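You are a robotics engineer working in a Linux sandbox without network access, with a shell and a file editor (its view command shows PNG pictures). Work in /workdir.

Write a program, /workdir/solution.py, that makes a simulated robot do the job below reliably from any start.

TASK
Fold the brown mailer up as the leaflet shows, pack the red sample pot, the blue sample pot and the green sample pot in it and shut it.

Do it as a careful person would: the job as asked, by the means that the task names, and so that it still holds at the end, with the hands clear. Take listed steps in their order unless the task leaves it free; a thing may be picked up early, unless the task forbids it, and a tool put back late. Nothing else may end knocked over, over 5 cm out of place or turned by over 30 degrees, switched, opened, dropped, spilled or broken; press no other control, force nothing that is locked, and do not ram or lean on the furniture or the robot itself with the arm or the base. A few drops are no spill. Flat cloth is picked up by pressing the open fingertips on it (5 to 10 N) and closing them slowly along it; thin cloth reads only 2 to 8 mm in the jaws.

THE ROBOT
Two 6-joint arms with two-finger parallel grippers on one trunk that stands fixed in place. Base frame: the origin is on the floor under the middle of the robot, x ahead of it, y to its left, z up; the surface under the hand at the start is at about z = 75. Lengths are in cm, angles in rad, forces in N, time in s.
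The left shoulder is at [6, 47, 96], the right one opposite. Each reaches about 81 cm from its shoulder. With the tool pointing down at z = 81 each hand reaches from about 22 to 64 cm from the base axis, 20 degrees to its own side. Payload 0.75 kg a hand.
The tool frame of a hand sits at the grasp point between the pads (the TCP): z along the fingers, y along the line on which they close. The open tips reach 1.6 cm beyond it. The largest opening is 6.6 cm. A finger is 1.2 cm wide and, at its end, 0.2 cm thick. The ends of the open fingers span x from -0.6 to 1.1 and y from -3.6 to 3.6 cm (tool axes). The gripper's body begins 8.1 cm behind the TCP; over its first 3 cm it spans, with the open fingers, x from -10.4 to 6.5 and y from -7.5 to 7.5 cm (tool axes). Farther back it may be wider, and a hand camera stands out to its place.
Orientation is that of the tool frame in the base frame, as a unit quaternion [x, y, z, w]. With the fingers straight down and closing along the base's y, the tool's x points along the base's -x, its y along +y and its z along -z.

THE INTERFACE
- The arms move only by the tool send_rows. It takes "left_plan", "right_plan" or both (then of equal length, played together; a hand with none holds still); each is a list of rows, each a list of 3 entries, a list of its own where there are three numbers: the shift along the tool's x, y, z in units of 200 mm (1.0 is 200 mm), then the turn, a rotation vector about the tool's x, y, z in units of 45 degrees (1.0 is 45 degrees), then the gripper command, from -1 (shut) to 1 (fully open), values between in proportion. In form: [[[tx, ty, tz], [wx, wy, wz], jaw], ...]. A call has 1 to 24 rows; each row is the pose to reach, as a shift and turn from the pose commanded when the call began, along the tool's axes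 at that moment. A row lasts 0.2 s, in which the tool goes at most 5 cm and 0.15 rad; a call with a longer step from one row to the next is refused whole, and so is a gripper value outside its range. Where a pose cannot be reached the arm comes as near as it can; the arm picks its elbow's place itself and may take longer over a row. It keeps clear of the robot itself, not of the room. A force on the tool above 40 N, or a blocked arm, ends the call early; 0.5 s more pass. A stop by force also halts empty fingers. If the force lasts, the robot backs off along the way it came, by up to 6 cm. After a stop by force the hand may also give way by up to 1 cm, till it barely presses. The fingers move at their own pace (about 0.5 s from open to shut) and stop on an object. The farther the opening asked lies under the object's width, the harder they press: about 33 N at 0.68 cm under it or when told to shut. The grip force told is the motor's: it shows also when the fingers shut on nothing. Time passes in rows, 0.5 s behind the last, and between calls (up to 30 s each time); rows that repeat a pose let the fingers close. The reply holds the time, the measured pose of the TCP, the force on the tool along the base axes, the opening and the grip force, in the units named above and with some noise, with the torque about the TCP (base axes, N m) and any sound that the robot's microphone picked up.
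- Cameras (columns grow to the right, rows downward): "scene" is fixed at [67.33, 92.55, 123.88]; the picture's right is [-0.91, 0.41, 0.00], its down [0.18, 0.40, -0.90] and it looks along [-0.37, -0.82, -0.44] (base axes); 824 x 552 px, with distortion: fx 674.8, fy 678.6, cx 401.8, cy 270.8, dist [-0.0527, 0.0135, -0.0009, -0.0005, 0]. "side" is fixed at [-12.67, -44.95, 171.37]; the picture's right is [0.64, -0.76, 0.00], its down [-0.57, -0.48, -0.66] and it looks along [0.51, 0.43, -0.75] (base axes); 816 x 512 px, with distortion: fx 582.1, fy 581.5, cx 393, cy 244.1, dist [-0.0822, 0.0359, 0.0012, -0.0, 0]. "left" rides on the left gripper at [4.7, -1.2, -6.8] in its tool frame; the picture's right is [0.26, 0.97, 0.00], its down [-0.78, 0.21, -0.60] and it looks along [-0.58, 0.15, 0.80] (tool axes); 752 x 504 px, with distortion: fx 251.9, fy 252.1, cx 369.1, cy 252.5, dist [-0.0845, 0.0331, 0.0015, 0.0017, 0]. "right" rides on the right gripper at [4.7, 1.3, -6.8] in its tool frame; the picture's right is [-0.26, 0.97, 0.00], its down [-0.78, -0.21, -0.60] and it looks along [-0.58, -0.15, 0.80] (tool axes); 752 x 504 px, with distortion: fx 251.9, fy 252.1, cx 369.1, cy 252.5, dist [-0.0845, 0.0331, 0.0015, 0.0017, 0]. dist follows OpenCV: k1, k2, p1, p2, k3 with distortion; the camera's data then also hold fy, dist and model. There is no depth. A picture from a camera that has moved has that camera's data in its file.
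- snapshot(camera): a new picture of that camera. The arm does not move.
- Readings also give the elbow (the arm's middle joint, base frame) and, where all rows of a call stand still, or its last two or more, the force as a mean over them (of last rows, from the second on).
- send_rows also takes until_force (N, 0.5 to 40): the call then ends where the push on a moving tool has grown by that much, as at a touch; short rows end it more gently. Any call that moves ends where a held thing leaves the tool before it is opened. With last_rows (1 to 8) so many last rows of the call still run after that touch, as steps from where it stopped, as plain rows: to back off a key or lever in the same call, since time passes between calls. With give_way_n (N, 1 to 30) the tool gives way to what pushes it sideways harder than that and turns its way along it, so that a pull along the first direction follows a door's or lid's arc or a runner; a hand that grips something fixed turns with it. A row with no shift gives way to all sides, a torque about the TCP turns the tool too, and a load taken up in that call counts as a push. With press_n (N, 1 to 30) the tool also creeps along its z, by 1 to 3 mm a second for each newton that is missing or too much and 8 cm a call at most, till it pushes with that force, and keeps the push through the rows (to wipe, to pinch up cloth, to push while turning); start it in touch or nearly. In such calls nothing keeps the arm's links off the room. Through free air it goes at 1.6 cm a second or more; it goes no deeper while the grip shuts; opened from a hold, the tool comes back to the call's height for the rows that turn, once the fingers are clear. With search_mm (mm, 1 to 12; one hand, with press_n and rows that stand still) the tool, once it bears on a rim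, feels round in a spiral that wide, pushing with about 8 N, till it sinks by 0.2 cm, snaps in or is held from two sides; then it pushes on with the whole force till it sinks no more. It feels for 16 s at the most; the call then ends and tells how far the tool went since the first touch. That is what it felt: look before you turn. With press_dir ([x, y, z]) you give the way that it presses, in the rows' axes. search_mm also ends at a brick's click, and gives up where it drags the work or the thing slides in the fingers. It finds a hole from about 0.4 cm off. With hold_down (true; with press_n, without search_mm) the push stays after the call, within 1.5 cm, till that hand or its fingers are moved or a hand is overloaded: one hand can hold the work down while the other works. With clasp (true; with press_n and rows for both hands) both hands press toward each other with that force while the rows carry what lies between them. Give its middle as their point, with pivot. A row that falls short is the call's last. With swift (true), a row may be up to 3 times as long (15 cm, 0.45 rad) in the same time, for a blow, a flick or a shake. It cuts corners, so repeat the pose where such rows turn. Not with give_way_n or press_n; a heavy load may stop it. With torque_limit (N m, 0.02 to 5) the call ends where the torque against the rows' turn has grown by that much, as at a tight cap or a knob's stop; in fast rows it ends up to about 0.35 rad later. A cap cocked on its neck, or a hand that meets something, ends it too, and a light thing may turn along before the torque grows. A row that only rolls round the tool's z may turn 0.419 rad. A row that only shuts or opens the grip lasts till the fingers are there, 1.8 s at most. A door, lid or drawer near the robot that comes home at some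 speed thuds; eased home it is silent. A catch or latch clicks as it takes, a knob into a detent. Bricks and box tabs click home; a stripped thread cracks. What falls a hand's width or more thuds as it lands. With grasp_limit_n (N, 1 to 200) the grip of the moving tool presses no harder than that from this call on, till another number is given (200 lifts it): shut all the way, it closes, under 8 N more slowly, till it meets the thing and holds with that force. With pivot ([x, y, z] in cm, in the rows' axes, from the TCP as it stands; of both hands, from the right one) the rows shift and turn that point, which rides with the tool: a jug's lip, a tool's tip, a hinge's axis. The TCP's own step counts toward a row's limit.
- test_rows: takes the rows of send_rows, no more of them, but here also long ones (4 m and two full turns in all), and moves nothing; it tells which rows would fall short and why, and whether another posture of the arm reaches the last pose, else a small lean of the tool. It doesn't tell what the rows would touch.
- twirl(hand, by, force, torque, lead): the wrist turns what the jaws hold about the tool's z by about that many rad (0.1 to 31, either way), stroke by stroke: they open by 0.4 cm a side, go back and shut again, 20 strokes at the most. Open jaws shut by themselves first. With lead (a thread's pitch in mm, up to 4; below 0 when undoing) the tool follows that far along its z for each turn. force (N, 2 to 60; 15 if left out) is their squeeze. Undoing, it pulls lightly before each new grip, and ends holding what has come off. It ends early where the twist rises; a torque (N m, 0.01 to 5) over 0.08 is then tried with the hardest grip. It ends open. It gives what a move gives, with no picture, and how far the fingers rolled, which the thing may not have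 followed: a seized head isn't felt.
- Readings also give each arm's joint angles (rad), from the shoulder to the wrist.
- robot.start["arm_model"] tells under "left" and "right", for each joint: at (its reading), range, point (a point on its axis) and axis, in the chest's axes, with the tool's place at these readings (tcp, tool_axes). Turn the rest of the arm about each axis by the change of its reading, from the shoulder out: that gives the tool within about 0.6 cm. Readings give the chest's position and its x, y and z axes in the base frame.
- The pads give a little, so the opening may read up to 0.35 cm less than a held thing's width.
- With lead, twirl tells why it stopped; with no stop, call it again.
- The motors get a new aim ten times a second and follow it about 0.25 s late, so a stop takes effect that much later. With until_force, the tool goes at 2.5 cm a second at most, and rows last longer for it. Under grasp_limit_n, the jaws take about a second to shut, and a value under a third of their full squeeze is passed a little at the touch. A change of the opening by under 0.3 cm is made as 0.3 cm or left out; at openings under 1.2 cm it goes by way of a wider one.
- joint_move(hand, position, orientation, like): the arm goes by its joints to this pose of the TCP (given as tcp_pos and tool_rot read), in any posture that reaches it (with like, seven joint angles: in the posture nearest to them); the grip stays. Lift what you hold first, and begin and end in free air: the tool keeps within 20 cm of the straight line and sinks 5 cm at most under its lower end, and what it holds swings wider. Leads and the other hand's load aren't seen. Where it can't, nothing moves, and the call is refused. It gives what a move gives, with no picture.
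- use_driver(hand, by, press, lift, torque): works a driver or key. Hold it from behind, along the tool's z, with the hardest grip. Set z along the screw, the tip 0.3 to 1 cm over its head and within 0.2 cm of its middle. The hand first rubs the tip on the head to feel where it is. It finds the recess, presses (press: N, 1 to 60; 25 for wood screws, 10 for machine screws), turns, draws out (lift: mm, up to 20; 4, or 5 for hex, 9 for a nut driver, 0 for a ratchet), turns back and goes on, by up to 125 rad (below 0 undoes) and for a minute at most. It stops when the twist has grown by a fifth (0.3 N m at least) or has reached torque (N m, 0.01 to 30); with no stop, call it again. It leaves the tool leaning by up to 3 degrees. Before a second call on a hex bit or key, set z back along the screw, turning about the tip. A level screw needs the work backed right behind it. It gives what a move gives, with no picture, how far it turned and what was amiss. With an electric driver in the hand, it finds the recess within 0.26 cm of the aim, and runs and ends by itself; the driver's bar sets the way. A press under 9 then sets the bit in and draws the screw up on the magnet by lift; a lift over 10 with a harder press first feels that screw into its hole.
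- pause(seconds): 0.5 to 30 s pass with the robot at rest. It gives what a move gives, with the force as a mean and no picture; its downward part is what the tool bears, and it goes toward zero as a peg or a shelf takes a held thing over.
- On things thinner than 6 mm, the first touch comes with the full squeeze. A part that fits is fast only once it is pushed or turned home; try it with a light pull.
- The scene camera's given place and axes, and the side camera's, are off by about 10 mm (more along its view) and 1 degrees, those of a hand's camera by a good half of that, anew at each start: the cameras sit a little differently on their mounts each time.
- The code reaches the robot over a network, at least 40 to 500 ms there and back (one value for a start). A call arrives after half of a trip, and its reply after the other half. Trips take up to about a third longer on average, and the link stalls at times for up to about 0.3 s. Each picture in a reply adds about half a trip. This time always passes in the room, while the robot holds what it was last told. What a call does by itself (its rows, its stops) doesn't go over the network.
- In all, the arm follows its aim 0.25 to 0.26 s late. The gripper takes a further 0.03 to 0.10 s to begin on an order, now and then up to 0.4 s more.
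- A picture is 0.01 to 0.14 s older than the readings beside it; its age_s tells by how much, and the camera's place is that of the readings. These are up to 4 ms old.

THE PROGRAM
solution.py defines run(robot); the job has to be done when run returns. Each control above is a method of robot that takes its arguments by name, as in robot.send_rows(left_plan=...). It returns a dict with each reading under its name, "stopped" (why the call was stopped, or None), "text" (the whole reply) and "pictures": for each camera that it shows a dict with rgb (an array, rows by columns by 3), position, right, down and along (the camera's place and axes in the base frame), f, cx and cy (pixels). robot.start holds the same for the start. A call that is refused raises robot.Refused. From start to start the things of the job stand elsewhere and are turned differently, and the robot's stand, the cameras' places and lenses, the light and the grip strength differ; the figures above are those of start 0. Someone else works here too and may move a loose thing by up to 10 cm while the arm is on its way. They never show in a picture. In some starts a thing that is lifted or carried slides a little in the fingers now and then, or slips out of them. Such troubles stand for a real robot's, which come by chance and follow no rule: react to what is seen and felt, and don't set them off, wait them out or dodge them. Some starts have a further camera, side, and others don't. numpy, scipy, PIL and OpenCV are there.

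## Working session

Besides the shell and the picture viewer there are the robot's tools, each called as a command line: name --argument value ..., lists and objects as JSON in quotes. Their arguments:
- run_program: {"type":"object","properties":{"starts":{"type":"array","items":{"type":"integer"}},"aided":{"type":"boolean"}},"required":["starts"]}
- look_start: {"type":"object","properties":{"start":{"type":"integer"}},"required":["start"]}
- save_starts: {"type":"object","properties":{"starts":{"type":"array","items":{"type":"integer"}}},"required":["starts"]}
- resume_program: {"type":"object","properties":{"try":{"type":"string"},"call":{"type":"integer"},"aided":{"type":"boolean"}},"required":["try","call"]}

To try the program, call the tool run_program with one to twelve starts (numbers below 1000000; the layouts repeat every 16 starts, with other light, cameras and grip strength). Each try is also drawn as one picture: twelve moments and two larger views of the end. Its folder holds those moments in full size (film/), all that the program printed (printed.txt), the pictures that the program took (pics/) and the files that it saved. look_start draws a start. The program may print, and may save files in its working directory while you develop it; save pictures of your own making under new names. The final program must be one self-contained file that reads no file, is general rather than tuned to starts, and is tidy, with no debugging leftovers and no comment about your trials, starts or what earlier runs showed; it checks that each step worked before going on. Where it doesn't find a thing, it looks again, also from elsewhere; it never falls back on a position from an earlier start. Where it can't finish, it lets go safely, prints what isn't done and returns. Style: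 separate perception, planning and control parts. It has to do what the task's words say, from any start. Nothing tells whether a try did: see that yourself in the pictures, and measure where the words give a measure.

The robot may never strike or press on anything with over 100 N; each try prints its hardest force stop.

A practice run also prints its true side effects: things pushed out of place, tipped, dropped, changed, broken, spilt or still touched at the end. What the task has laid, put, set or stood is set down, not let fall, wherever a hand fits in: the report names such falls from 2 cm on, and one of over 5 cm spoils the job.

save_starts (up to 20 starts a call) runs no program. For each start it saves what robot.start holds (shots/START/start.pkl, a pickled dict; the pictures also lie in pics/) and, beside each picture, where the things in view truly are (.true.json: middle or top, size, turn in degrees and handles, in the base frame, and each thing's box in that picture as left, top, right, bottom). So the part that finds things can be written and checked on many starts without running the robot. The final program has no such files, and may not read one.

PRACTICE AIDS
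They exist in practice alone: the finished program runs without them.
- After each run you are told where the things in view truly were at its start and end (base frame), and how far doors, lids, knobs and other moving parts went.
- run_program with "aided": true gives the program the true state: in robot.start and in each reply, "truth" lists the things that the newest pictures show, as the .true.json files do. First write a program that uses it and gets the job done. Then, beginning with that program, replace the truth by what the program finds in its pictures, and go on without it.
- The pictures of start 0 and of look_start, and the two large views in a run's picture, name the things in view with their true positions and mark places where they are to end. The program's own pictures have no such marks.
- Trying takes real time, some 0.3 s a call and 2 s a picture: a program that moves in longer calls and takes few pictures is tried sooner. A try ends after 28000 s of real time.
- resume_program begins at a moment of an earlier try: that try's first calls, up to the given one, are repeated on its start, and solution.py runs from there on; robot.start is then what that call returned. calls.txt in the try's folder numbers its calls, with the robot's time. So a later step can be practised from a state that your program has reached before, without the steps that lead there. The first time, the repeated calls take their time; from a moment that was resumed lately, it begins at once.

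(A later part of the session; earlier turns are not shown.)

```bash
cd /workdir && cat src/e_move.py && sed -n 1,250p src/f_job.py
```

```text
# ======================================================================================
# Control
# ======================================================================================

class Refusal(Trouble):
    """The robot did not take an order."""


class Link:
    """The robot, with its newest readings and the number of clicks that it has heard."""
    clicks = 0

    def __init__(self, robot):
        self.robot, self.reply = robot, robot.start

    def call(self, control, **arguments):
        try:
            self.reply = getattr(self.robot, control)(**arguments)
        except self.robot.Refused as refusal:
            raise Refusal(f"{control} was refused: {refusal}") from refusal
        self.clicks += "".join(re.findall("heard: .*", self.reply["text"])).count("click")
        return self.reply

    def wait(self, seconds):
        self.call("pause", seconds=seconds)

    def view(self, camera):
        return View(self.robot.snapshot(camera=camera)["pictures"][camera])


class Hand:
    """Leads one soft arm along true tip poses, making up for its joints' offsets, sag, friction and give."""
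    STIFFNESS = np.array([43, 265, 227, 10, 37, 10.4]) * 100
    PLAY = np.array([2.5, 16, 6.5, 2.5, 3, 2.5]) * 1e-3
    TURNING = np.array([0.6, 1.0, 0.8, 0.3, 0.5, 0.3])
    SAG = np.array([0, -0.021, -0.007, 0, 0, 0])

    def __init__(self, link, name):
        self.link, self.name, self.arm = link, name, Arm(link.reply, name)
        self.offsets, self.bias, self.drift = np.zeros(6), np.zeros(6), np.zeros(6)
        self.mount = inverse(self.tip()) @ View(link.reply["pictures"][name]).camera
        self.way = Way(self.tip(), self.width())
        self.restart()

    def read(self, key):
        return self.link.reply[f"{self.name}_{key}"]

    def readings(self):
        return np.array(self.read("joint angles"))[JOINTS]

    def joints(self):
        return self.readings() + self.offsets

    def tip(self):
        return self.arm.forward(self.joints())

    def width(self):
        return self.read("grip_width")

    def balls(self):
        return self.arm.balls(self.joints(), self.width())

    def within_limits(self, q):
        return self.arm.room(q - self.offsets)

    def posture(self, T, near):
        options = [q for q in self.arm.postures(T) if self.within_limits(q) > 0.02]
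        return min(options, key=lambda q: np.abs(q - near).sum(), default=None)

    def restart(self):
        """Takes the measured pose as the commanded one, as the robot does after a stop."""
        self.q = self.loaded = self.joints()
        self.motors, self.way = self.readings(), Way(self.tip(), self.way.width)

    def calibrate(self, offsets):
        change, self.offsets = offsets - self.offsets, offsets
        self.q, self.loaded = self.q + change, self.loaded + change
        self.way = self.way._replace(pose=self.arm.forward(self.q))

    def aim(self, way):
        """Advances to a way; gives the motor angles that bring the tip there with its push."""
        q = self.posture(way.pose, self.q)
        if q is None or np.abs(q - self.q).max() > 0.7:
            raise Trouble(f"the {self.name} arm cannot follow its path")
        T, points, axes = self.arm.chain(q)
        loaded = q + np.cross(axes, T[:3, 3] - points) @ way.push / self.STIFFNESS
        self.drift = np.clip(self.drift + (loaded - self.loaded) / 0.002, -1, 1)
        self.q, self.loaded, self.way = q, loaded, way
        return loaded - self.offsets + self.bias + self.PLAY * self.drift

    def tool(self, motors):
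        return self.arm.forward(motors) @ inverse(TIP)

    def targets(self, ways):
        """Advances along the ways; gives the motor angles and the opening for each."""
        state = (self.q, self.loaded, self.way, self.drift)
        try:
            return [(self.aim(way), way.width) for way in ways]
        except Trouble:
            self.q, self.loaded, self.way, self.drift = state
            raise

    def row(self, motors, width):
        step = inverse(self.tool(self.motors)) @ self.tool(motors)
        return [(step[:3, 3] / 20).tolist(), (rot_log(step[:3, :3]) / (np.pi / 4)).tolist(),
                float(np.clip(2 * width / OPEN - 1, -1, 1))]

    def play(self, ways, **options):
        """Goes through the ways, about one a row, and goes on where a flap springs out of the fingers."""
        rows, last = [], self.motors
        for motors, width in self.targets(ways):
            count = int(np.max(np.divide(apart(self.tool(last), self.tool(motors)), (4.0, 0.12)))) + 1
            rows += [(last + (motors - last) * (i + 1) / count, width) for i in range(count)]
            last = motors
        while rows:
            call = rows[:24]
            reply = self.link.call("send_rows", **{f"{self.name}_plan": [self.row(*row) for row in call]}, **options)
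            if sprung := re.search(r"row (\d+).*left the tool", reply["stopped"] or ""):
                self.motors, rows = self.readings(), rows[int(sprung[1]):] or rows[-1:]
            elif reply["stopped"] or "now the measured one" in reply["text"]:
                self.way = self.way._replace(width=call[-1][1])
                self.restart()
                raise Trouble(f"a move was stopped: {reply['stopped']}")
            elif short := re.search(r"out of reach.*?row (\d+)", reply["text"]):
                reached = [(self.motors, self.width()), *call][int(short[1]) - 1:][:2]
                self.way = self.way._replace(width=reached[1][1])
                self.restart()
                self.motors = (reached[0][0] + reached[1][0]) / 2
                raise Trouble(f"the {self.name} arm fell short of its path")
            else:
                self.motors, rows = call[-1][0], rows[24:]

    def follow(self, ways, step=1.5, turn=0.09, rest=1):
        self.play(subdivide(self.way, ways, step, turn) + ways[-1:] * rest)

    def change(self, rest=1, **changes):
        self.follow([self.way._replace(**changes)], rest=rest)

    def shift(self, shift, step=1.5, **changes):
        self.follow([self.way._replace(pose=shifted(self.way.pose, shift), **changes)], step)

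    def draw_back(self, distance):
        """Draws the fingers straight back by this distance, or as far as the arm can."""
        q, reached = self.q, np.zeros(3)
        for shift in np.outer(np.linspace(0, -distance, 9), self.way.pose[:3, 2]):
            following = self.posture(shifted(self.way.pose, shift), q)
            if following is None or np.abs(following - q).max() > 0.45:
                break
            q, reached = following, shift
        self.shift(reached)

    def jump(self, q):
        """Goes to a posture by the joints; where the robot finds no way, by rows along the joints' line."""
        drift = np.sign(q - self.q)
        motors = np.clip(q - self.offsets + self.SAG + self.PLAY * drift, *(self.arm.limits + [0.02, -0.02]).T)
        T = self.tool(motors)
        try:
            self.link.call("joint_move", hand=self.name, position=T[:3, 3].tolist(),
                           orientation=Rotation.from_matrix(T[:3, :3]).as_quat().tolist(),
                           like=np.insert(motors, 2, 0.0).tolist())
            self.q, self.loaded, self.motors, self.way = q, q, motors, Way(self.arm.forward(q), self.way.width)
            self.bias, self.drift = self.SAG.copy(), drift
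        except Refusal:
            line = np.linspace(self.q, q, int(np.abs(q - self.q).max() / 0.08) + 2)[1:]
            self.bias = self.SAG.copy()
            self.play([Way(self.arm.forward(p), self.way.width) for p in (*line, q, q)])
        if self.link.reply["stopped"] or np.abs(self.joints() - q).max() > 0.15:
            self.restart()
            raise Trouble(f"the {self.name} arm did not get to its posture")

    def error(self):
        return self.way.pose[:3, 3] - self.tip()[:3, 3]

    def trim(self):
        """Learns, in free air, how far the joints rest from their aims."""
        self.bias = self.bias + self.q - self.joints()

    def settle(self, tolerance=0.15):
        """Brings the tip onto its aim, in free air, by the joints that count most in its error."""
        if np.linalg.norm(self.error()) > tolerance:
            self.link.wait(0.5)
        for _ in range(3):
            if np.linalg.norm(self.error()) < tolerance:
                break
            T, points, axes = self.arm.chain(self.q)
            levers = np.linalg.norm(np.cross(axes, T[:3, 3] - points), axis=1) + 3
            miss = self.q - self.joints()
            miss *= np.abs(miss) * levers > tolerance / 2
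            self.drift = np.where(miss, self.TURNING * np.sign(miss), self.drift)
            self.bias = self.bias + 0.85 * miss
            self.change(rest=3)

    def felt(self):
        """The force that the tip gives, from how far the joints are held off their motors."""
        T, points, axes = self.arm.chain(self.joints())
        torques = self.STIFFNESS * (self.motors - self.readings() - self.PLAY * self.drift - self.bias)
        trust = 1 / (0.7 * self.STIFFNESS * self.PLAY + 4)
        return np.linalg.lstsq(np.cross(axes, T[:3, 3] - points) * trust[:, None], torques * trust, rcond=None)[0]

    def touch_down(self, drop, force):
        """Sinks by about drop till the tips meet something, then presses with this force."""
        self.trim()
        self.shift(-UP * (drop + 0.3), step=0.3)
        for _ in range(4):
            if self.error()[2] < -0.25:
                return self.shift(-UP * self.error()[2], push=-UP * force)
            self.shift(-UP * 0.35)
        raise Trouble(f"the {self.name} hand found nothing to press on")

    def let_up(self):
        """Takes pressing fingertips off without dragging the work."""
        self.follow([Way(self.tip(), self.way.width, self.way.push)])
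        self.change(push=np.zeros(3))
        self.shift(5 * UP)

    def grip(self):
        """Shuts the fingers; gives the thickness between them."""
        self.change(width=0.0, rest=4)
        return self.width()

    def squeeze(self, force, width=0.0):
        """Moves the fingers to this opening, and from now on presses them together no harder than this."""
        self.play([self.way._replace(width=width)] * 6, grasp_limit_n=force)
# ======================================================================================
# The job
# ======================================================================================

class Job:
    PARKING = {"left": (27, 46, 99), "right": (27, -20, 101)}

    def __init__(self, robot):
        self.link = Link(robot)
        self.hands = {name: Hand(self.link, name) for name in HANDS}
        self.left, self.right = self.hands.values()
        self.room, self.holder, self.held_at, self.shapes = Room(self.hands), None, None, [{}]

    @property
    def mailer(self):
        return self.room.mailer

    def hand_on(self, side):
        return self.hands[SIDE_NAMES[side]]

    def steps(self):
        steps = [("find the mailer", self.calibrate), ("find the pots", self.find_pots)]
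        steps += [(f"raise the {wall} wall", partial(self.raise_wall, end)) for end, wall in END_NAMES.items()]
        for side in (-1, 1):
            steps += [(f"fold the {ear_name(end, side)} in", partial(self.fold_ear, end, side)) for end in END_NAMES]
            steps += [(f"fold and lock the {SIDE_NAMES[side]} wall", partial(self.lock_side, side))]
        steps += [(f"pack the {colour} pot", partial(self.pack, colour)) for colour in COLOURS]
        return steps + [("fold the tuck flap and the wings", self.fold_flaps), ("shut the lid", self.shut)]

    def attempt(self, step, tries=4):
        """Does a step, and after a trouble clears the hands, looks anew and tries again."""
        for count in range(tries):
            try:
                if count and self.room.board is not None:
                    self.look(self.left)
                    self.find_pots()
                step()
                return True
            except Trouble as trouble:
                print(f"Trouble: {trouble}.")
                self.clear_hands()
        return False

    # ---- getting about

    def travel(self, hand, q, width=OPEN):
        if abs(hand.way.width - width) > 0.05:
            hand.change(width=width, rest=2)
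        for posture in self.room.route(hand, q, width):
            for leg in straight_legs(hand.arm, hand.q, posture):
                hand.jump(leg)

    def begin(self, hand, *paths):
        """Brings the hand to the start of the first of these paths for which there is room; gives that path."""
        others, best = self.room.other(hand).balls(), (None, -0.2, None)
        for ways in paths:
            q, margin = self.room.best_posture(hand, ways, others)
            if margin > best[1]:
                best = (q, margin + 0.3, ways)
            if margin > 0.6:
                break
        q, _, ways = best
        if q is None:
            raise Trouble(f"the {hand.name} arm has no room for its path")
        self.travel(hand, q, ways[0].width)
        hand.trim()
        return ways

    def reach(self, hand, *paths):
        """Brings the hand exactly to the second way of one of these paths; gives the rest of that path."""
        ways = self.begin(hand, *paths)
        hand.follow(ways[1:2], step=1.0)
        hand.settle()
        return ways[2:]

    def park(self, hand):
        q = hand.posture(pose(leaning(0, 0), self.PARKING[hand.name]), np.array([0, 0, 2, 0, 1, 0]))
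        if np.abs(q - hand.q).max() > 0.05:
            self.travel(hand, q)

    def let_go(self, hand, distance=6.0):
        """Eases off, opens the fingers and draws them straight back."""
        hand.follow([Way(hand.tip(), hand.way.width)])
        hand.change(width=max(min(hand.width() + 3.3, OPEN), hand.way.width), rest=3)
        if hand is self.holder:
            self.holder = None
        hand.draw_back(distance)

    def clear_hands(self):
        """Sets the mailer down, lets go of it and takes both hands away, as far as that can be done."""
        if self.mailer is None:
            return
        for hand in sorted(self.hands.values(), key=lambda hand: hand is self.holder):
            if hand is self.holder:
                with suppress(Trouble):
                    self.carry(set_down(self.mailer.place))
            if self.room.free_gap(hand, hand.width())(hand.joints()) < 1.5:
                try:
                    self.let_go(hand)
                except Trouble:
                    with suppress(Trouble):
                        hand.shift(6 * UP)
        self.holder, self.room.mailer = None, self.mailer.placed(set_down(self.mailer.place))
        for hand in self.hands.values():
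            with suppress(Trouble):
                self.park(hand)

    # ---- finding things

    def view(self, hand):
        view = self.link.view(hand.name)
        view.camera = hand.tip() @ hand.mount
        return view.hide(self.room.blinds(hand, hand.balls()))

    def view_from(self, hand, points, azimuths, leans, distances, attempt=0):
        """A picture of the points from the nearest fit viewpoint, or from a later one on a new attempt."""
        options = self.room.viewpoints(hand, points, azimuths, leans, distances, 32)
        if not options:
            raise Trouble(f"the {hand.name} hand finds no viewpoint")
        options.sort(key=lambda q: np.abs(q - hand.q).sum())
        self.travel(hand, options[min(8 * attempt, len(options) - 1)])
        self.link.wait(0.5)
        return self.view(hand)

    def find_blank(self):
        """Finds the flat blank roughly, in any camera."""
        for camera in ("scene", *HANDS, "scene"):
            view = self.link.view(camera).hide(np.vstack([hand.balls()[FINGER_BALLS:] for hand in self.hands.values()
                                                          if hand.name != camera]))
            guess = search_mailer(view, Mailer(on_table(38, 15, 0)), span=28, turn=180, step=2.0)
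            fit = fit_mailer([view], guess, camera_slack=sigmas_of(1, 2))
            if fit.match > 0.85 and fit.edges > 80:
                self.room.mailer = fit.mailer
                return
        raise Trouble("the mailer is not in sight")

    def calibrate(self):
        """Finds the cameras' mounts and the joints' offsets, with the flat blank as a target."""
        self.find_blank()
        for hand in self.hands.values():
            mount = find_mount(self.view(hand), hand.mount, hand.width())
            self.park(hand)
            mount = find_mount(self.view(hand), hand.mount, hand.width()) if mount is None else mount
            if mount is None:
                raise Trouble(f"the {hand.name} camera does not show its fingers")
            hand.mount = mount
        shots = [shot for hand in (self.right, self.left) for shot in self.shoot_blank(hand)]
        offsets, place, misfits = fit_offsets({n: h.arm for n, h in self.hands.items()}, shots, self.mailer.place)
        if misfits.max() > 2.5:
            raise Trouble("the pictures of the blank do not agree")
        for name, hand in self.hands.items():
            hand.calibrate(offsets[name])
        self.room.mailer = Mailer(place)

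    def shoot_blank(self, hand):
        target, shots = self.mailer.point(4, 0, 0), []
        azimuths = (-150, 50) if hand is self.left else (0, 130)
        options = self.room.viewpoints(hand, self.mailer.points()[::20], azimuths, (0, 50), (26, 34), 80)
        for q in telling_postures(hand, options, target, 9):
            self.travel(hand, q)
            self.link.wait(0.5)
            camera = locate_camera(self.view(hand), self.mailer)
            if camera is not None:
                shots.append((hand.name, hand.readings(), camera @ inverse(hand.mount)))
            if len(shots) == 5:
                self.park(hand)
                return shots
        raise Trouble(f"the {hand.name} camera does not see the blank well")

    def spot_pot(self, view, colour, near, half):
        """Notes where a pot stands, if the picture shows it."""
        found = find_pot(view, colour, near, near[2], half)
        found = None if found is None else find_pot(view, colour, found, self.room.pot_top(found)[2], 4)
        if found is not None:
            self.room.pots[colour] = found
        return found is not None

    def find_pots(self):
        """Finds the pots that are not yet packed and the board that they stand on."""
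        wanted = [colour for colour in COLOURS if not self.room.packed(colour)]
        if not wanted:
            return
        known = [self.room.pots[colour] for colour in wanted if colour in self.room.pots]
        target = np.mean(known, 0) if known else np.array([37.0, -12.0, TABLE + BOARD + POT_HEIGHT])
        around, missing = at_height(14 * np.transpose(cos_sin(np.arange(0, 360, 15))), 0), set(wanted)
        for attempt in range(5):
            view = self.view_from(self.right, target + around, (-30, 110), (0, 15), (26, 34), attempt)
            seen = [colour for colour in wanted if self.spot_pot(view, colour, target, 28)]
            missing -= set(seen)
            if seen:
                target = np.mean([self.room.pots[colour] for colour in seen], 0)
                board = find_board(view, [self.room.pots[colour] for colour in seen])
                self.room.board = self.room.board if board is None else board
            if not missing and self.room.board is not None:
                for colour in seen:
                    self.spot_pot(view, colour, self.room.pots[colour], 4)
                return self.park(self.right)
        raise Trouble("the pots are not all in sight")

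    def expect(self, *shapes):
        """Notes the shapes that the next look may find, the likeliest first."""
        self.shapes = list(shapes)

    def look(self, hand, azimuths=(-150, -30), leans=(10, 40)):
        """Measures where the mailer stands and how far the creases in question are folded."""
        self.room.mailer, turn = self.mailer.folded(self.shapes[0]), heading_of(self.mailer.place)
        hinges = {name: 4 for name, angle in self.mailer.angles.items() if 15 < angle < 80 or name in END_NAMES.values()}
        hinges |= {name: 15 for shape in self.shapes for name in shape}
        for attempt in range(4):
            view = self.view_from(hand, self.mailer.points()[::20], np.add(azimuths, turn), leans, (27, 34), attempt)
            fit = recognise(view, [self.mailer.folded(shape) for shape in self.shapes], hinges,
                            HELD if self.holder else STANDING)
            if fit.match > 0.95 and fit.edges > 50:
                self.room.mailer, self.shapes = fit.mailer, [{}]
                return
        raise Trouble("the mailer does not look as it should")

    def look_from(self, side):
        self.look(self.hand_on(side), (-70 * side, -20 * side), (25, 55))

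    # ---- the front and back walls

    def drag(self, goal):
        """Slides the flat blank toward a place under the left hand's open fingertips."""
        hand, places = self.left, self.room.drag_leg(goal)
        press = max(drag_presses(hand.arm, blend(places[0], places[-1], 0.5)), key=lambda press: min(
            self.room.best_posture(hand, [Way(place @ press) for place in places])[1],
            card_gap([Way(press)], self.mailer.angles), self.room.ENOUGH))
        path = [Way(place @ press) for place in places]
        self.begin(hand, [Way(shifted(path[0].pose, 4 * UP)), *path])
        hand.shift(-3 * UP)
        hand.touch_down(1.0, 18)
        sunk = UP * (hand.way.pose[2, 3] - path[0].pose[2, 3])
        self.room.mailer = self.mailer.placed(places[-1])
        hand.follow(dragging([shifted(way.pose, sunk) for way in path], 18))
        hand.shift(hand.error() * [1, 1, 0])
        hand.let_up()

    def tow(self, goal):
        """Slides the mailer to a place by its upright lid."""
        hand, places = self.left, self.room.slide_route(goal)
        holds = [lid_hold(1, lean) for lean in (75, 65, 85)]
        ways = self.reach(hand, *([*placed(self.upright_lid(), hold), *(Way(place @ hold[-1].pose, 0.0) for place in places),
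                                   *placed(goal, hold[:1])] for hold in holds))
        if hand.grip() < 0.1:
            raise Trouble("the fingers missed the lid")
        self.room.mailer = self.mailer.placed(goal).folded({"back": 88})
        hand.follow([Way(shifted(way.pose, 0.3 * UP), 0.0) for way in ways[:-1]], step=0.8, turn=0.04)
        hand.settle(0.2)
        hand.shift(-0.3 * UP)
```

```bash
cd /workdir && sed -n 250,649p src/f_job.py
```

```text
        hand.shift(-0.3 * UP)
        self.let_go(hand, 8.5)

    def slide(self, goal):
        for _ in range(9):
            distance, angle = apart(self.mailer.place, goal)
            if distance < 1.0 and angle < 0.06:
                return
            (self.tow if self.mailer.angles["back"] > 60 else self.drag)(goal)
            self.look(self.left)
        raise Trouble("the mailer does not slide to its place")

    def pin(self, hold):
        ways = self.begin(self.right, placed(self.mailer.place, hold))
        self.right.follow([Way(shifted(ways[-1].pose, UP))])
        self.right.touch_down(1.0, 20)

    def lift_ear(self, end):
        """Lifts a flat left ear by its edge and holds it till it stays half up."""
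        hand, outward, ear = self.left, self.mailer.direction(0, 1, 0), ear_name(end, 1)
        arc = placed(self.mailer.place, [ear_lift(end, angle) for angle in range(0, 96, 5)])
        start = shifted(arc[0].pose, 0.8 * outward)
        self.begin(hand, [Way(shifted(start, 4 * UP)), *arc])
        self.expect({ear: 50}, {ear: 25}, {ear: 0})
        hand.follow([Way(shifted(start, UP))])
        hand.touch_down(1.0, 0.5)
        hand.shift(-0.9 * outward, step=0.1, push=arc[0].push - 0.3 * UP)
        met = hand.tip()[:3, 3] - arc[0].pose[:3, 3]
        arc = [way._replace(pose=shifted(way.pose, met)) for way in arc]
        hand.follow(arc, step=0.4)
        self.link.wait(6)
        hand.follow(eased(arc[15:9:-1]))
        hand.shift(2 * outward)
        hand.shift(6 * UP)
        self.look(hand)

    def swing_wall(self, end):
        hand, wall, ear, twin = self.left, END_NAMES[end], ear_name(end, 1), ear_name(end, -1)
        place, angles = self.mailer.place, (self.mailer.angles[wall], self.mailer.angles[ear])
        swing, back = (placed(place, ways) for ways in (wall_swing(end, angles[0]), wall_return(end)))
        self.reach(hand, [*placed(place, [ear_grasp(end, *angles, out=out, width=3) for out in (5, 0)]), *swing, *back])
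        self.expect({wall: 86, ear: 6, twin: -15}, *({wall: a, ear: e, twin: 0} for a in (0, 30, 60) for e in (10, 45)))
        if hand.grip() < 0.12:
            raise Trouble(f"the fingers missed the {ear}")
        hand.follow(swing, step=1.0, turn=0.08)
        self.link.wait(25)
        hand.follow(back[:-2], step=1.0)
        self.link.wait(3)
        hand.follow(back[-2:-1])
        hand.change(width=4, rest=3)
        hand.follow(back[-1:])

    def raise_wall(self, end):
        """Folds the front or back wall up by its left ear, while the right hand pins the blank down."""
        wall, ear = END_NAMES[end], ear_name(end, 1)
        paths = [[ear_grasp(end, 0, 50, out=4.5, width=3), ear_grasp(end, 0, 50), *wall_swing(end, 0), *wall_return(end)],
                 [ear_lift(end, angle) for angle in (0, 45, 95)]]
        towing = [lid_hold(1)] if self.mailer.angles["back"] > 60 else []
        if self.mailer.angles[wall] < 70:
            goal, hold = self.room.choose_place((39, 19, 0) if end > 0 else (43, 19, -10), self.mailer.angles,
                                                Work(self.right, strip_holds(), self.left, paths, towing))
            self.slide(goal)
            self.pin(hold)
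            self.look(self.left)
            for _ in range(3):
                if self.mailer.angles[ear] + self.mailer.angles[wall] < 35:
                    self.lift_ear(end)
            if self.mailer.angles[ear] + self.mailer.angles[wall] < 35:
                raise Trouble(f"the {ear} does not come up")
            self.swing_wall(end)
            self.right.let_up()
            self.park(self.right)
            self.look(self.left)
        if self.mailer.angles[wall] < 70:
            raise Trouble(f"the {wall} wall does not stay up")

    # ---- holding and carrying the mailer by its front wall

    def take_hold(self, hand, hold, goal):
        """Takes the front wall between the fingers, in a posture that serves at the goal too."""
        self.reach(hand, [*placed(self.mailer.place, hold), Way(goal @ hold[-1].pose, 0.0)])
        if not 0.1 < hand.grip() < 0.7:
            raise Trouble("the fingers missed the front wall")
        self.holder = hand

    def carrying(self, goal):
        """The holder's path with the mailer to a place, just clear of the table."""
        grip = inverse(self.mailer.place) @ self.holder.way.pose
        grip[:3, :3] = fingers_along(grip[:3, 2] * [0, 1, 1], grip[:3, 1] * [1, 0, 0])
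        return [Way(shifted(place, 0.7 * UP) @ grip, 0.0) for place in (self.mailer.place, *self.room.slide_route(goal), goal)]

    def carry(self, goal):
        hand = self.holder
        hand.follow(self.carrying(goal), step=1.2, turn=0.06)
        hand.settle(0.2)
        hand.shift(-0.8 * UP, step=0.3)
        hand.settle(0.35)
        self.room.mailer, self.held_at = self.mailer.placed(goal), goal
        if hand.width() < 0.1:
            self.holder = None
            raise Trouble("the mailer slipped out of the fingers")

    def move_to(self, spot, side):
        """Sets the mailer down at a spot, with the hand that holds it or else the one on this side."""
        if self.holder and self.room.margin(self.holder, self.carrying(spot), self.holder.q, None) < -0.2:
            hand = self.holder
            self.carry(set_down(self.mailer.place))
            self.let_go(hand)
            self.park(hand)
            self.look(self.left)
        if not self.holder:
            self.take_hold(self.hand_on(side), wall_hold(side, 0.8, 40, 180), spot)
        self.carry(spot)
        self.let_go(self.holder)

    def hold_at(self, side, hold, goal, bent):
        """Has the other hand hold the mailer at a place for work on this side."""
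        hand, worker = self.hand_on(-side), self.hand_on(side)
        if self.holder or self.room.best_posture(hand, placed(self.mailer.place, hold))[1] < 0.3:
            self.move_to(set_down(goal), side)
            self.room.mailer = self.mailer.folded(lying_flat(self.mailer.angles))
        self.park(worker)
        self.take_hold(hand, hold, goal)
        self.carry(goal)
        self.room.mailer = self.mailer.folded(bent)
        self.check_hold(side)

    def check_hold(self, side):
        """Looks at the held mailer from this side, and puts it right where it has slid in the fingers."""
        for _ in range(3):
            self.look_from(side)
            distance, angle = apart(self.mailer.place, self.held_at)
            if distance < 1.2 and angle < 0.07:
                return
            self.carry(self.held_at)
        raise Trouble("the mailer does not follow the hand that holds it")

    # ---- the side walls

    def tip_up(self, side):
        """Raises this side of the mailer off the table, so that the hand there gets at its ears and under its strip."""
        if self.holder is self.hand_on(-side) and self.mailer.direction(0, side, 0)[2] > 0.12:
            return
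        shape, (tilt, bent) = self.mailer.angles, tipping(side, self.mailer.angles)
        paths = [ear_fold(end, side, shape[wall]) for end, wall in END_NAMES.items()]
        work = Work(self.hand_on(-side), balanced_holds(-side), self.hand_on(side), [*paths, strip_raise(side)])
        place, hold = self.room.choose_place((37, 17, 0), shape | bent, work, tilt)
        self.hold_at(side, hold, place, bent)

    @staticmethod
    def pinch_flap(hand, ways, width):
        """Pushes a flap over and pinches it toward its panel."""
        hand.follow(ways, step=0.4)
        hand.follow([Way(ways[-1].pose, width)], rest=5)

    @staticmethod
    def leave_flap(hand, ways):
        hand.follow(eased(ways[-1:]), rest=2)
        hand.follow(eased(ways[-2:-5:-1]), step=0.5)
        hand.draw_back(5)

    def fold_ear(self, end, side):
        hand, wall, ear = self.hand_on(side), END_NAMES[end], ear_name(end, side)
        self.tip_up(side)
        ways = self.reach(hand, *(placed(self.mailer.place, ear_fold(end, side, self.mailer.angles[wall], lean))
                                  for lean in (64, 60)))
        self.room.mailer = self.mailer.folded({wall: 88})
        self.expect({ear: 92}, {ear: 25})
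        self.pinch_flap(hand, ways, 1.2)
        self.link.wait(8)
        self.leave_flap(hand, ways)
        self.check_hold(side)
        if self.mailer.angles[ear] < 70:
            raise Trouble(f"the {ear} does not stay folded")

    def raise_strip(self, side):
        hand = self.hand_on(side)
        self.tip_up(side)
        ways = self.reach(hand, *(placed(self.mailer.place, strip_raise(side, lean)) for lean in (70, 66, 74)))
        self.expect(*(strip_shape(side, *angles) for angles in ((53, 80), (25, 35), (0, 0))))
        hand.follow(ways, step=1.0)
        self.link.wait(10)
        hand.follow(eased(ways[-2:2:-1]), step=1.0)
        hand.shift(self.mailer.direction(0, 4 * side, 1))
        self.look_from(side)

    def lower_side(self, side):
        """Sets this side down on the table; the right wall leans toward its hand, which is at the end of its reach."""
        shape = self.mailer.angles | lying_flat(self.mailer.angles)
        work = Work(self.hand_on(-side), aside_holds(-side), self.hand_on(side), [strip_roll(side)])
        tilt = turn_about(np.array([0, -STRIP_HINGE, 0]), [1, 0, 0], 9 if side < 0 else 0)
        place, hold = self.room.choose_place((35, 16, 10) if side < 0 else (38, 16, 0), shape, work, tilt)
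        self.hold_at(side, hold, place, {})

    def latched(self, side):
        """Whether both tabs of this wall have clicked home; the right wall is the first."""
        return self.link.clicks >= (4 if side > 0 else 2)

    def roll_strip(self, side):
        """Rolls the raised strip over, lets its top yield, and draws the inner wall down into its slots."""
        hand = self.hand_on(side)
        ways = self.reach(hand, placed(self.mailer.place, strip_roll(side, *self.mailer.strip(side))))
        self.expect(*(strip_shape(side, *angles) for angles in ((90, 270), (52, 152), (53, 80))))
        hand.follow(ways[:-3], step=0.25)
        self.link.wait(12)
        hand.follow(ways[-3:], step=0.4)
        if hand.width() > 1.4:
            hand.follow([Way(hand.tip(), 0.0, 4 * UP)], rest=5)
        try:
            hand.squeeze(8)
            for force in (12, 15):
                if not self.latched(side) and apply(inverse(self.mailer.place), hand.tip()[:3, 3])[2] > 1.6:
                    hand.follow([Way(hand.tip(), 0.0, -force * UP)], rest=6)
            hand.follow([Way(hand.tip(), 0.0, -3 * UP)])
        finally:
            hand.squeeze(200, 3.0)
        self.let_go(hand)
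        self.look_from(side)

    def press_strip(self, side):
        hand = self.hand_on(side)
        self.reach(hand, *(placed(self.mailer.place, ways) for ways in strip_presses(side)))
        hand.touch_down(1.0, 12)
        for force in (16, 22, 26):
            if not self.latched(side):
                hand.change(push=-force * UP, rest=8)
        hand.let_up()

    def lock_side(self, side):
        """Folds the outer wall up and rolls the inner wall over the ears into its slots."""
        if self.mailer.strip(side)[0] < 35:
            self.raise_strip(side)
        if self.mailer.strip(side)[0] < 35:
            raise Trouble(f"the {SIDE_NAMES[side]} wall does not stay up")
        self.lower_side(side)
        if not self.mailer.rolled(side):
            self.roll_strip(side)
        if not self.mailer.rolled(side):
            raise Trouble(f"the {SIDE_NAMES[side]} wall does not stay rolled in")
        self.room.mailer = self.mailer.folded(strip_shape(side, 90, 270))
        if not self.latched(side):
            self.press_strip(side)
        if not self.latched(side):
            print(f"The {SIDE_NAMES[side]} wall stands, but its tabs were not heard to click.")

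    # ---- the pots

    def make_room(self):
        """Leaves the tray standing free where the hands have room to pack and shut it."""
        unheld = [setting_down(pot_release(colour)) for colour in COLOURS]
        work = Work(self.right, [wing_fold(-1)], self.left, [tuck_roll(), wing_fold(1)],
                    [*unheld, shutting(tray_shape() | {"tuck": 72})])
        liked = (37, max(17, self.room.board[:, 1].max() + 17), 5)
        place, _ = self.room.without(*COLOURS).choose_place(liked, self.mailer.angles, work)
        if self.holder or max(apart(place, self.mailer.place)) > 0.03:
            inside = {colour: apply(inverse(self.mailer.place), self.room.pots.pop(colour))
                      for colour in COLOURS if self.room.packed(colour)}
            self.move_to(place, 1)
            self.park(self.right)
            self.look(self.left)
            self.room.pots |= {colour: self.mailer.point(*pot) for colour, pot in inside.items()}

    def take_pot(self, hand, colour, ways):
        """Looks at the pot from just above it and takes it; False if it stands elsewhere by now."""
        planned = self.room.pots[colour]
        self.travel(hand, self.room.without(colour).best_posture(hand, ways)[0], POT_OPENING)
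        hand.trim()
        hand.settle()
        if not self.spot_pot(self.view(hand), colour, planned, 14):
            raise Trouble(f"the {colour} pot is not where it was")
        moved = self.room.pots[colour] - planned
        if np.linalg.norm(moved) > 1.2:
            return False
        hand.follow([Way(shifted(way.pose, moved), way.width) for way in ways[:2]], step=1.0)
        hand.settle()
        if not 3.2 < hand.grip() < 4.2:
            raise Trouble(f"the fingers missed the {colour} pot")
        return True

    def put_pot(self, hand, colour, release, rise):
        """Carries the held pot over and sets it down; where that fails, puts it back."""
        trail = [hand.way.pose, shifted(hand.way.pose, rise * UP)]
        del self.room.pots[colour]
        try:
            hand.follow([Way(trail[-1], 0.0)], step=1.0)
            route = self.room.pot_route(hand, release)
            hand.follow([Way(T, 0.0) for T in route], step=1.6, turn=0.08)
            trail += route
            if hand.width() < 3.2:
                raise Trouble(f"the {colour} pot slipped out of the fingers")
            hand.settle()
            if hand is self.left and not self.mailer_stays(hand):
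                raise Trouble("the mailer has been moved")
            hand.follow([Way(shifted(release, UP), 0.0)], step=1.0)
            hand.settle()
        except Trouble:
            hand.follow([Way(T, 0.0) for T in trail[::-1]], step=1.2, turn=0.08)
            raise
        else:
            hand.shift(-1.15 * UP, step=0.25)
        finally:
            self.room.pots[colour] = self.room.pot_top(hand.tip()[:3, 3])
            hand.change(width=POT_LOOSE, rest=3)
            hand.shift(7 * UP, step=1.0)

    def mailer_stays(self, hand):
        """Whether the mailer, seen past a held pot, is still where it was."""
        fit = fit_mailer([self.view(hand).hide(np.array([[*hand.tip()[:3, 3], 3.0]]))], self.mailer)
        return fit.match > 0.85 and apart(fit.mailer.place, self.mailer.place)[0] < 0.8

    def pack(self, colour):
        """The left hand packs the pot; one that it cannot reach is first set nearer by the right hand."""
        self.make_room()
        for _ in range(5):
            if self.room.packed(colour):
                return
            hand, ways = self.room.choose_transfer(colour)
            self.park(self.room.other(hand))
            if self.take_pot(hand, colour, ways):
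                self.put_pot(hand, colour, ways[-1].pose, 8.0 if hand is self.left else 1.8)
                if not self.spot_pot(self.view(hand), colour, self.room.pots[colour], 8):
                    raise Trouble(f"the {colour} pot is not where it was set down")
        raise Trouble(f"the {colour} pot does not get into the mailer")

    # ---- the lid

    def upright_lid(self):
        return self.mailer.carrying("lid", {"back": 90, "lid": 0})

    def roll_tuck(self):
        hand = self.left
        ways = self.reach(hand, *(placed(self.upright_lid(), tuck_roll(lean)) for lean in (84, 76, 92)))
        if hand.grip() < 0.1:
            raise Trouble("the fingers missed the tuck flap")
        hand.follow(ways[:-4], step=1.0)
        self.link.wait(10)
        hand.follow(ways[-4:-1], step=1.0)
        self.let_go(hand, 4)
        self.room.mailer = self.mailer.folded({"tuck": 72})

    def fold_wing(self, side):
        """Pinches a wing against the lid and presses the mailer down by it; gives the way back."""
        hand = self.hand_on(side)
        ways = self.reach(hand, *(placed(self.upright_lid(), wing_fold(side, lean)) for lean in (72, 64, 80)))
        self.room.mailer = self.mailer.folded({part_name(side, "wing"): 100})
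        self.pinch_flap(hand, ways, 0.9)
        if hand.grip() < 0.4:
            raise Trouble(f"the {part_name(side, 'wing')} is not between the fingers")
        hand.change(push=-8 * UP)
        return ways

    def fold_flaps(self):
        """Folds the tuck flap and the wings; one hand always holds the lid for the other."""
        self.make_room()
        self.expect({"lid": 0})
        self.look(self.left)
        wings, angles = [part_name(side, "wing") for side in SIDE_NAMES], self.mailer.angles
        self.expect(*({"lid": 0, "tuck": tuck, wings[0]: left, wings[1]: right}
                      for tuck in (72, 0) for left in (100, 0) for right in (100, 0)))
        if angles[wings[1]] > 30:
            self.fold_wing(-1)
        else:
            self.reach(self.right, *(placed(self.upright_lid(), lid_hold(-1, lean)) for lean in (75, 65)))
            if self.right.grip() < 0.1:
                raise Trouble("the fingers missed the lid")
            self.right.change(push=-8 * UP)
        if angles["tuck"] < 55:
            self.roll_tuck()
        left_way = self.fold_wing(1)
        self.let_go(self.right, 9)
        right_way = self.fold_wing(-1)
        self.link.wait(10)
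        self.leave_flap(self.left, left_way)
        self.leave_flap(self.right, right_way)
        self.park(self.right)
        self.look_from(1)
        if self.mailer.angles["tuck"] < 55 or min(self.mailer.angles[wing] for wing in wings) < 80:
            raise Trouble("the lid's flaps do not stay folded")

    def shut(self):
        hand, angles = self.left, self.mailer.angles
        ways = self.reach(hand, placed(self.mailer.place, shutting(angles)))
        self.expect(*({"back": 90, "lid": lid, "tuck": tuck} for lid, tuck in ((90, 90), (70, 95), (45, 72), (20, 72))))
        hand.follow(ways, step=0.5, turn=0.06)
        self.link.wait(25)
        hand.let_up()
        self.look(hand, (-110, -50), (60, 72))
        if self.mailer.angles["lid"] < 83:
            raise Trouble("the lid does not stay shut")
        self.park(hand)


def run(robot):
    job = Job(robot)
    steps = job.steps()
    for index, (_, step) in enumerate(steps):
        if not job.attempt(step):
            print("Not done: " + "; ".join(name for name, _ in steps[index:]) + ".")
            return
    print("The mailer is folded, packed and shut.")
```

```bash
cd /workdir && cat dev/harness.py && cat runs/069_start3/trace.txt | cut -c1-260
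```

```text
"""runs stages of the job with logging; saves a state after each for resuming"""
import sys,traceback
sys.path.insert(0,'/workdir/dev')
from dv import *
import job
TRUE={'front':'front wall','back':'back wall','lid':'lid','tuck':'tuck flap'}
for w in HANDS: TRUE.update({w+' back ear':w+' back ear',w+' front ear':w+' front ear',w+' wing':w+' lid wing',w+' outer':w+' outer wall',w+' top':w+' wall top',w+' inner':w+' inner wall'})
def short(k): return ''.join(x[0] for x in k.split()) if ' ' in k else k
def angs(A): return ' '.join(f'{short(k)}={v:.0f}' for k,v in A.items() if abs(v)>1.4)
class Spy:
    def __init__(s,robot): s.r=robot; s.start=robot.start; s.Refused=robot.Refused; s.n=0; s.truth={}; s.t=0
    def __getattr__(s,name):
        def f(**kw):
            try: r=getattr(s.r,name)(**kw)
            except s.Refused as e:
                print('  REFUSED',name,str(e)[:80],*( [kw['hand'],G['job'].hands[kw['hand']].readings(),np.array(kw['like'])[JOINTS],'other',G['job'].room.other(G['job'].hands[kw['hand']]).readings()] if name=='joint_move' else [])); raise
            s.n+=1; s.t=r.get('time_s',s.t)
            for t in r.get('truth') or []: s.truth[t['name'].replace('brown mailer ','')]=t
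            if name!='snapshot':
                extra=[l for l in r['text'].split('\n') if l and not l.startswith(('left_','right_','chest','time_s','left joints','right joints','stopped','stops so far'))]
                if extra or r['stopped']: print(f'  [{s.n}] {name}',r['stopped'],[e[:150] for e in extra])
            return r
        return f
G=dict(pic=0,verbose=False)
def tru():
    s=G['spy']; t=s.truth.get('brown mailer')
    if not t: return ''
    return f"TRUE {t['centre']} {t['yaw']+90} tilt{t['tilt']} "+angs({k:s.truth[v]['now'] for k,v in TRUE.items() if v in s.truth and 'now' in s.truth[v]})
def save(v,m,cam=None,tag=''):
    G['pic']+=1; cv2.imwrite(f"o{G['pic']:03d}.jpg",cv2.putText(draw(v,m,cam),f"{G['pic']} {tag}",(5,20),0,0.7,(255,255,0),2)[...,::-1])
def say(hand,tag=''):
    j=G['job']; M=j.mailer.place; R=M[:3,:3].T
    print(f"  [{G['spy'].n}] {tag} {hand.name[0]} tip",apply(inverse(M),hand.tip()[:3,3]).round(1),'err',(R@hand.error()).round(1),'felt',(R@hand.felt()).round(0),'w',hand.width())
def snap(*cams):
    j=G['job']
    for c in cams:
        v=j.view(j.hands[c]) if c in HANDS else j.link.view(c); save(v,j.mailer,tag=c)
    print('  ',tru())
def wrap(owner,name,after):
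    f=getattr(owner,name)
    def g(*a,**k):
        r=f(*a,**k); after(r,*a,**k); return r
    setattr(owner,name,g)
def after_fit(f,views,guess,*a,**k):
    if sys._getframe(2).f_code.co_name not in ('find_blank','mailer_stays','locate_camera') and not G.get('allfits'): return
    if k.get('camera_slack') is LOOSE_CAMERA:
        if f.match<=0.96 or f.edges<=110: print(f'  poor shot {f.match:.2f} {f.edges}'); save(views[0],f.mailer,f.cameras[0],'shot')
        return
    for v,c in zip(views,f.cameras): save(v,f.mailer,c)
    pickle.dump((views,guess,a,k),open(f"fit{G['pic']:03d}.pkl",'wb')) if G.get('keep') else None
    print(f"  [{G['spy'].n}] fit#{G['pic']} m={f.match:.2f} e={f.edges}",xyh(f.mailer.place).round(1),angs(f.mailer.angles),'|',tru())
def after_look(f,view,*a):
    save(view,f.mailer,f.cameras[0]); pickle.dump((view,a),open(f"look{G['pic']:03d}.pkl",'wb')) if G.get('keep') else None
    print(f"  [{G['spy'].n}] look#{G['pic']} m={f.match:.2f} e={f.edges}",xyh(f.mailer.place).round(1),'z%.1f'%(f.mailer.place[2,3]+0.15),'tilt',tilt(f.mailer.place),angs(f.mailer.angles),'|',tru())
def instrument():
    wrap(job,'fit_mailer',after_fit)
    wrap(job,'recognise',after_look)
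    wrap(job,'fit_offsets',lambda r,*a: print('  offsets',*[np.degrees(o).round(1) for o in r[0].values()],xyh(r[1]),'misfit %.1f'%r[2].max(),'|',tru()))
    wrap(job.Room,'choose_place',lambda r,*a: print('  place',xyh(r[0])))
    wrap(job.Hand,'follow',lambda r,h,*a,**k: say(h,sys._getframe(2).f_code.co_name[:9]) if G['verbose'] else None)
    wrap(job.Hand,'grip',lambda r,h: say(h,'grip F=%.0f'%h.read('grip_force')))
def go(robot,stages,state=None,verbose=False,keep=False):
    sys.stdout=open('log.txt','w',buffering=1); spy=G['spy']=Spy(robot); G['verbose']=verbose; G['keep']=keep; instrument()
    if state:
        j,spy.n,spy.truth=pickle.load(open(state,'rb')); j.link.robot=spy; j.link.reply=robot.start
    else: j=Job(spy)
    G['job']=j
    for i,st in enumerate(stages):
        t0=time.process_time()
        try: exec(st,dict(globals(),j=j,L=j.left,R=j.right)) if isinstance(st,str) else st(j)
        except Exception as e:
            tb=traceback.extract_tb(e.__traceback__); print('FAILED',st,repr(e),[f'{t.name}:{t.lineno}' for t in tb[2:]])
            j.link.robot=None; pickle.dump((j,spy.n,spy.truth),open('fail.pkl','wb')); j.link.robot=spy
            try: snap('scene')
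            except Exception: pass
            return
        j.link.wait(0.5); j.link.robot=None; rep=j.link.reply; pickle.dump((j,spy.n,spy.truth),open(f's{spy.n}.pkl','wb')); j.link.robot=spy
        print(f'== {st if isinstance(st,str) else st.__name__} done: call {spy.n} t={spy.t:.0f} cpu={time.process_time()-t0:.0f}')
def tilt(T): return np.degrees(np.arcsin([T[2,0],T[2,1]])).round(1)
def hs(h): print('   hand rot err',np.degrees(G['job'].mailer.place[:3,:3].T@difference(h.way.pose,h.tip())[3:]).round(1),'fit tilt',tilt(G['job'].mailer.place),'z %.1f'%G['job'].mailer.place[2,3],'w',h.width(),h.read('grip_force'))
def steps(first=0,last=99,tries=1):
    """the job's steps as stages"""
    def stage(i):
        def f(j):
            name,step=j.steps()[i]
            if tries==1: step()
            elif not j.attempt(step,tries): raise Trouble('gave up')
        f.__name__=f'step{i}'; return f
    return [stage(i) for i in range(first,min(last+1,15))]
wrap(job.Job,'leave_flap',lambda r,*a: None) if 0 else None
def before(owner,name,f0):
    f=getattr(owner,name)
    def g(*a,**k):
        f0(*a,**k); return f(*a,**k)
    setattr(owner,name,g)
def peek(j,h,*a):
    if G['verbose']: hs(h); snap('scene')
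before(job.Job,'let_go',peek)
before(job.Hand,'let_up',lambda h: peek(None,h))
def watch(hand,ways,cams,every=2,**k):
    """follows a path in pieces, with pictures"""
    for i in range(0,len(ways),every): hand.follow(ways[i:i+every],**k); say(hand,f'w{i}'); snap(*cams)
_leave=job.Job.leave_flap
def leave_flap(h,ways):
    say(h,'pinched F=%.1f'%h.read('grip_force')); snap(h.name) if G['verbose'] else None
    _leave(h,ways)
job.Job.leave_flap=staticmethod(leave_flap)
def lock_test(j,side):
    h=j.hand_on(side); snap(h.name); say(h,'before')
    h.squeeze(8); say(h,'sq F=%.1f'%h.read('grip_force')); snap(h.name)
    for f in (8,14,20,26):
        h.change(push=-f*UP,rest=3); say(h,f'push{f} F=%.1f'%h.read('grip_force')); snap(h.name)
    h.squeeze(200); say(h,'full F=%.1f'%h.read('grip_force')); snap(h.name)
    h.change(push=np.zeros(3)); j.let_go(h); j.look_from(side)
def tail(side):
    def f(j):
        j.roll_strip(side); assert j.mailer.rolled(side); j.room.mailer=j.mailer.folded(strip_shape(side,90,270))
        if not j.latched(side): j.press_strip(side); snap(j.hand_on(side).name)
    f.__name__=f'tail{side}'; return f
def loud(j): G['verbose']=True
def calm(j): G['verbose']=False
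def log(h,tag):
    say(h,tag+' F=%.1f %s'%(h.read('grip_force'),h.read('contact_force'))); j=G['job']; save(j.view(h),j.mailer,tag=tag); T=G['spy'].truth
    print('       ',[T[k]['now'] for k in ('back wall',h.name+' back ear',h.name+' outer wall',h.name+' wall top',h.name+' inner wall')])
_change=job.Hand.change
def change(h,*a,**k):
    if sys._getframe(1).f_code.co_name=='settle': open('settle.txt','a').write(repr((G['spy'].n,h.name,h.q.tolist(),(h.q-h.joints()).tolist(),h.drift.tolist(),h.motors.tolist(),h.readings().tolist()))+'\n')
    _change(h,*a,**k)
job.Hand.change=change
_settle=job.Hand.settle
def settle(h,tol=0.15):
    e0=h.error(); n=G['spy'].n; v=G['verbose']; G['verbose']=False; _settle(h,tol); G['verbose']=v; who=sys._getframe(1).f_code.co_name
    open('settle.txt','a').write(repr((-G['spy'].n,h.name,h.q.tolist(),(h.q-h.joints()).tolist(),h.drift.tolist(),h.motors.tolist(),h.readings().tolist()))+'\n')
    if np.linalg.norm(h.error())>0.4: print(f'  [{n}] settle {who} {e0.round(1)} -> {h.error().round(1)} in {G["spy"].n-n}')
job.Hand.settle=settle
def on_trouble(j):
    e=sys.exc_info()[1]; spy=G['spy']
    if e is None: return
    print(f'  !! [{spy.n}] t={spy.t:.0f}','>'.join(t.name for t in traceback.extract_tb(e.__traceback__)[1:]))
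    j.link.robot=None; pickle.dump((j,spy.n,spy.truth),open(f't{spy.n}.pkl','wb')); j.link.robot=spy
    if j.mailer is not None: snap('scene')
    if spy.t>G.get('tmax',1e9): raise TimeoutError
before(job.Job,'clear_hands',on_trouble)
def limit(t):
    def tmax(j): G['tmax']=t
    return tmax
def brief():
    s=G['spy']; t=s.truth.get('brown mailer')
    return '' if not t else f"{t['centre'][:2]} {t['yaw']+90} t{t['tilt']} "+angs({k:s.truth[v]['now'] for k,v in TRUE.items() if v in s.truth and 'now' in s.truth[v]})
def trace(r,link,control,**k):
    j=G.get('job')
    if j is None or j.mailer is None or control=='joint_move': return
    names=[]; f=sys._getframe(2)
    while f and len(names)<2:
        if f.f_code.co_filename.endswith('job.py') and f.f_code.co_name not in('follow','change','shift','play','wait'): names.append(f.f_code.co_name)
        f=f.f_back
    M=j.mailer.place; R=M[:3,:3].T; s=''
    for h in j.hands.values():
        if h.name+'_plan' in k: G['last']=h.name
    h=j.hands[G.get('last','left')]; v=lambda x,n=1: ' '.join(f'{a:.{n}f}' for a in x)
    open('trace.txt','a').write(f"{G['spy'].n} {'<'.join(names)} {h.name[0]} [{v(apply(inverse(M),h.tip()[:3,3]))}] e[{v(R@h.error())}] p[{v(R@h.way.push,0)}] w{h.width():.2f} F{h.read('grip_force'):.0f} f[{v(h.read('contact_force'),0)}] | {brief()}\n")
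wrap(job.Link,'call',trace)
275 travel<begin r [-3.6 -10.1 21.0] e[0.1 0.1 0.2] p[0 0 0] w1.34 F0 f[-0 -2 2] | [34.6, 14.1] -1.0 t8 front=90 back=82 lbe=5 lfe=6 rbe=96 rfe=96 ro=51 rt=33
278 reach<roll_strip r [1.1 -15.9 9.1] e[-0.1 -0.1 -0.2] p[0 0 0] w1.34 F0 f[-2 -6 3] | [34.5, 14.1] -1.0 t8 front=90 back=82 lbe=5 lfe=6 rbe=96 rfe=96 ro=47 rt=40 ri=3
279 settle<reach r [1.1 -15.8 9.2] e[-0.1 -0.2 -0.2] p[0 0 0] w1.34 F0 f[-2 -5 2] | [34.5, 14.1] -1.0 t8 front=90 back=82 lbe=5 lfe=6 rbe=96 rfe=96 ro=47 rt=40 ri=3
280 settle<reach r [1.1 -16.0 8.9] e[-0.1 0.0 -0.0] p[0 0 0] w1.34 F0 f[2 3 2] | [34.5, 14.1] -1.0 t8 front=90 back=82 lbe=5 lfe=6 rbe=96 rfe=96 ro=44 rt=43 ri=4
281 roll_strip r [0.5 -10.1 9.6] e[0.5 2.1 -6.0] p[-0 -0 -2] w2.45 F0 f[-4 -9 -0] | [34.5, 14.1] -1.0 t8 front=90 back=81 lbe=5 lfe=6 rbe=96 rfe=96 ro=77 rt=43 ri=4
282 roll_strip r [0.0 -7.4 5.8] e[1.0 -0.7 -2.1] p[-0 -0 -2] w4.75 F0 f[-3 -10 5] | [34.5, 14.1] -1.0 t8 front=90 back=82 lbe=5 lfe=6 rbe=97 rfe=96 ro=91 rt=78 ri=28
283 roll_strip r [0.3 -7.9 3.3] e[0.7 -0.1 0.3] p[-0 -0 -2] w4.20 F0 f[-4 -6 4] | [34.5, 14.1] -1.0 t8 front=90 back=82 lbe=5 lfe=6 rbe=89 rfe=94 ro=88 rt=78 ri=66
284 roll_strip r [0.5 -7.9 3.2] e[0.5 -0.1 0.5] p[-0 -0 -2] w4.20 F0 f[-2 -2 3] | [34.5, 14.1] -1.0 t7 front=90 back=82 lbe=5 lfe=6 rbe=89 rfe=94 ro=88 rt=78 ri=66
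285 roll_strip r [0.9 -8.6 2.8] e[0.1 -0.4 -0.4] p[0 0 0] w1.22 F12 f[3 10 3] | [34.6, 14.2] 0.0 t7 front=90 back=83 lbe=5 lfe=6 rbe=90 rfe=90 ro=90 rt=71 ri=104
286 squeeze<roll_strip r [0.9 -8.6 2.8] e[0.1 -0.4 -0.4] p[0 0 0] w1.15 F11 f[2 8 2] | [34.6, 14.2] 0.0 t7 front=90 back=83 lbe=5 lfe=6 rbe=90 rfe=90 ro=90 rt=70 ri=105
287 roll_strip r [0.2 -9.0 2.0] e[0.7 0.4 0.8] p[-0 -2 -12] w1.06 F8 f[6 7 9] | [34.4, 13.9] -2.0 t7 front=90 back=83 lbe=5 lfe=6 rbe=90 rfe=90 ro=90 rt=70 ri=108
288 roll_strip r [-1.4 -9.5 0.5] e[1.6 0.6 1.5] p[-0 -2 -15] w0.84 F18 f[4 12 13] | [33.9, 13.4] -5.0 t7 front=90 back=83 lbe=5 lfe=6 rbe=90 rfe=90 ro=90 rt=72 ri=108
289 roll_strip r [-1.4 -9.5 0.5] e[0.0 -0.0 0.0] p[-0 -0 -3] w0.84 F18 f[3 -0 -3] | [33.9, 13.4] -5.0 t7 front=90 back=83 lbe=5 lfe=6 rbe=90 rfe=90 ro=90 rt=72 ri=108
290 squeeze<roll_strip r [-1.6 -9.5 0.5] e[0.2 -0.1 -0.0] p[-0 -0 -3] w3.05 F0 f[1 -0 -1] | [34.3, 13.8] -2.0 t7 front=90 back=83 lbe=5 lfe=6 rbe=90 rfe=90 ro=90 rt=69 ri=109
291 let_go<roll_strip r [-1.5 -9.4 0.5] e[-0.0 -0.0 -0.0] p[0 0 0] w3.07 F0 f[1 3 -4] | [34.3, 13.8] -2.0 t7 front=90 back=83 lbe=5 lfe=6 rbe=90 rfe=90 ro=90 rt=67 ri=105
292 let_go<roll_strip r [-1.6 -9.1 0.7] e[0.1 -0.4 -0.2] p[0 0 0] w6.36 F1 f[1 1 -2] | [34.3, 13.8] -2.0 t7 front=90 back=83 lbe=5 lfe=6 rbe=89 rfe=90 ro=88 rt=63 ri=90
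293 draw_back<let_go r [-3.1 -9.5 5.7] e[0.1 0.1 0.6] p[0 0 0] w6.36 F1 f[4 10 -2] | [34.3, 13.8] -2.0 t7 front=90 back=83 lbe=5 lfe=6 rbe=88 rfe=90 ro=81 rt=50 ri=71
294 travel<view_from r [-3.1 -9.6 5.7] e[0.1 0.2 0.6] p[0 0 0] w6.36 F0 f[3 9 -3] | [34.3, 13.9] -2.0 t7 front=90 back=83 lbe=5 lfe=5 rbe=88 rfe=90 ro=81 rt=50 ri=71
296 view_from<look r [-5.3 -4.9 25.9] e[0.0 0.1 0.5] p[0 0 0] w6.36 F0 f[0 -0 -4] | [34.3, 13.9] -2.0 t7 front=90 back=83 lbe=5 lfe=5 rbe=87 rfe=90 ro=81 rt=50 ri=64
```

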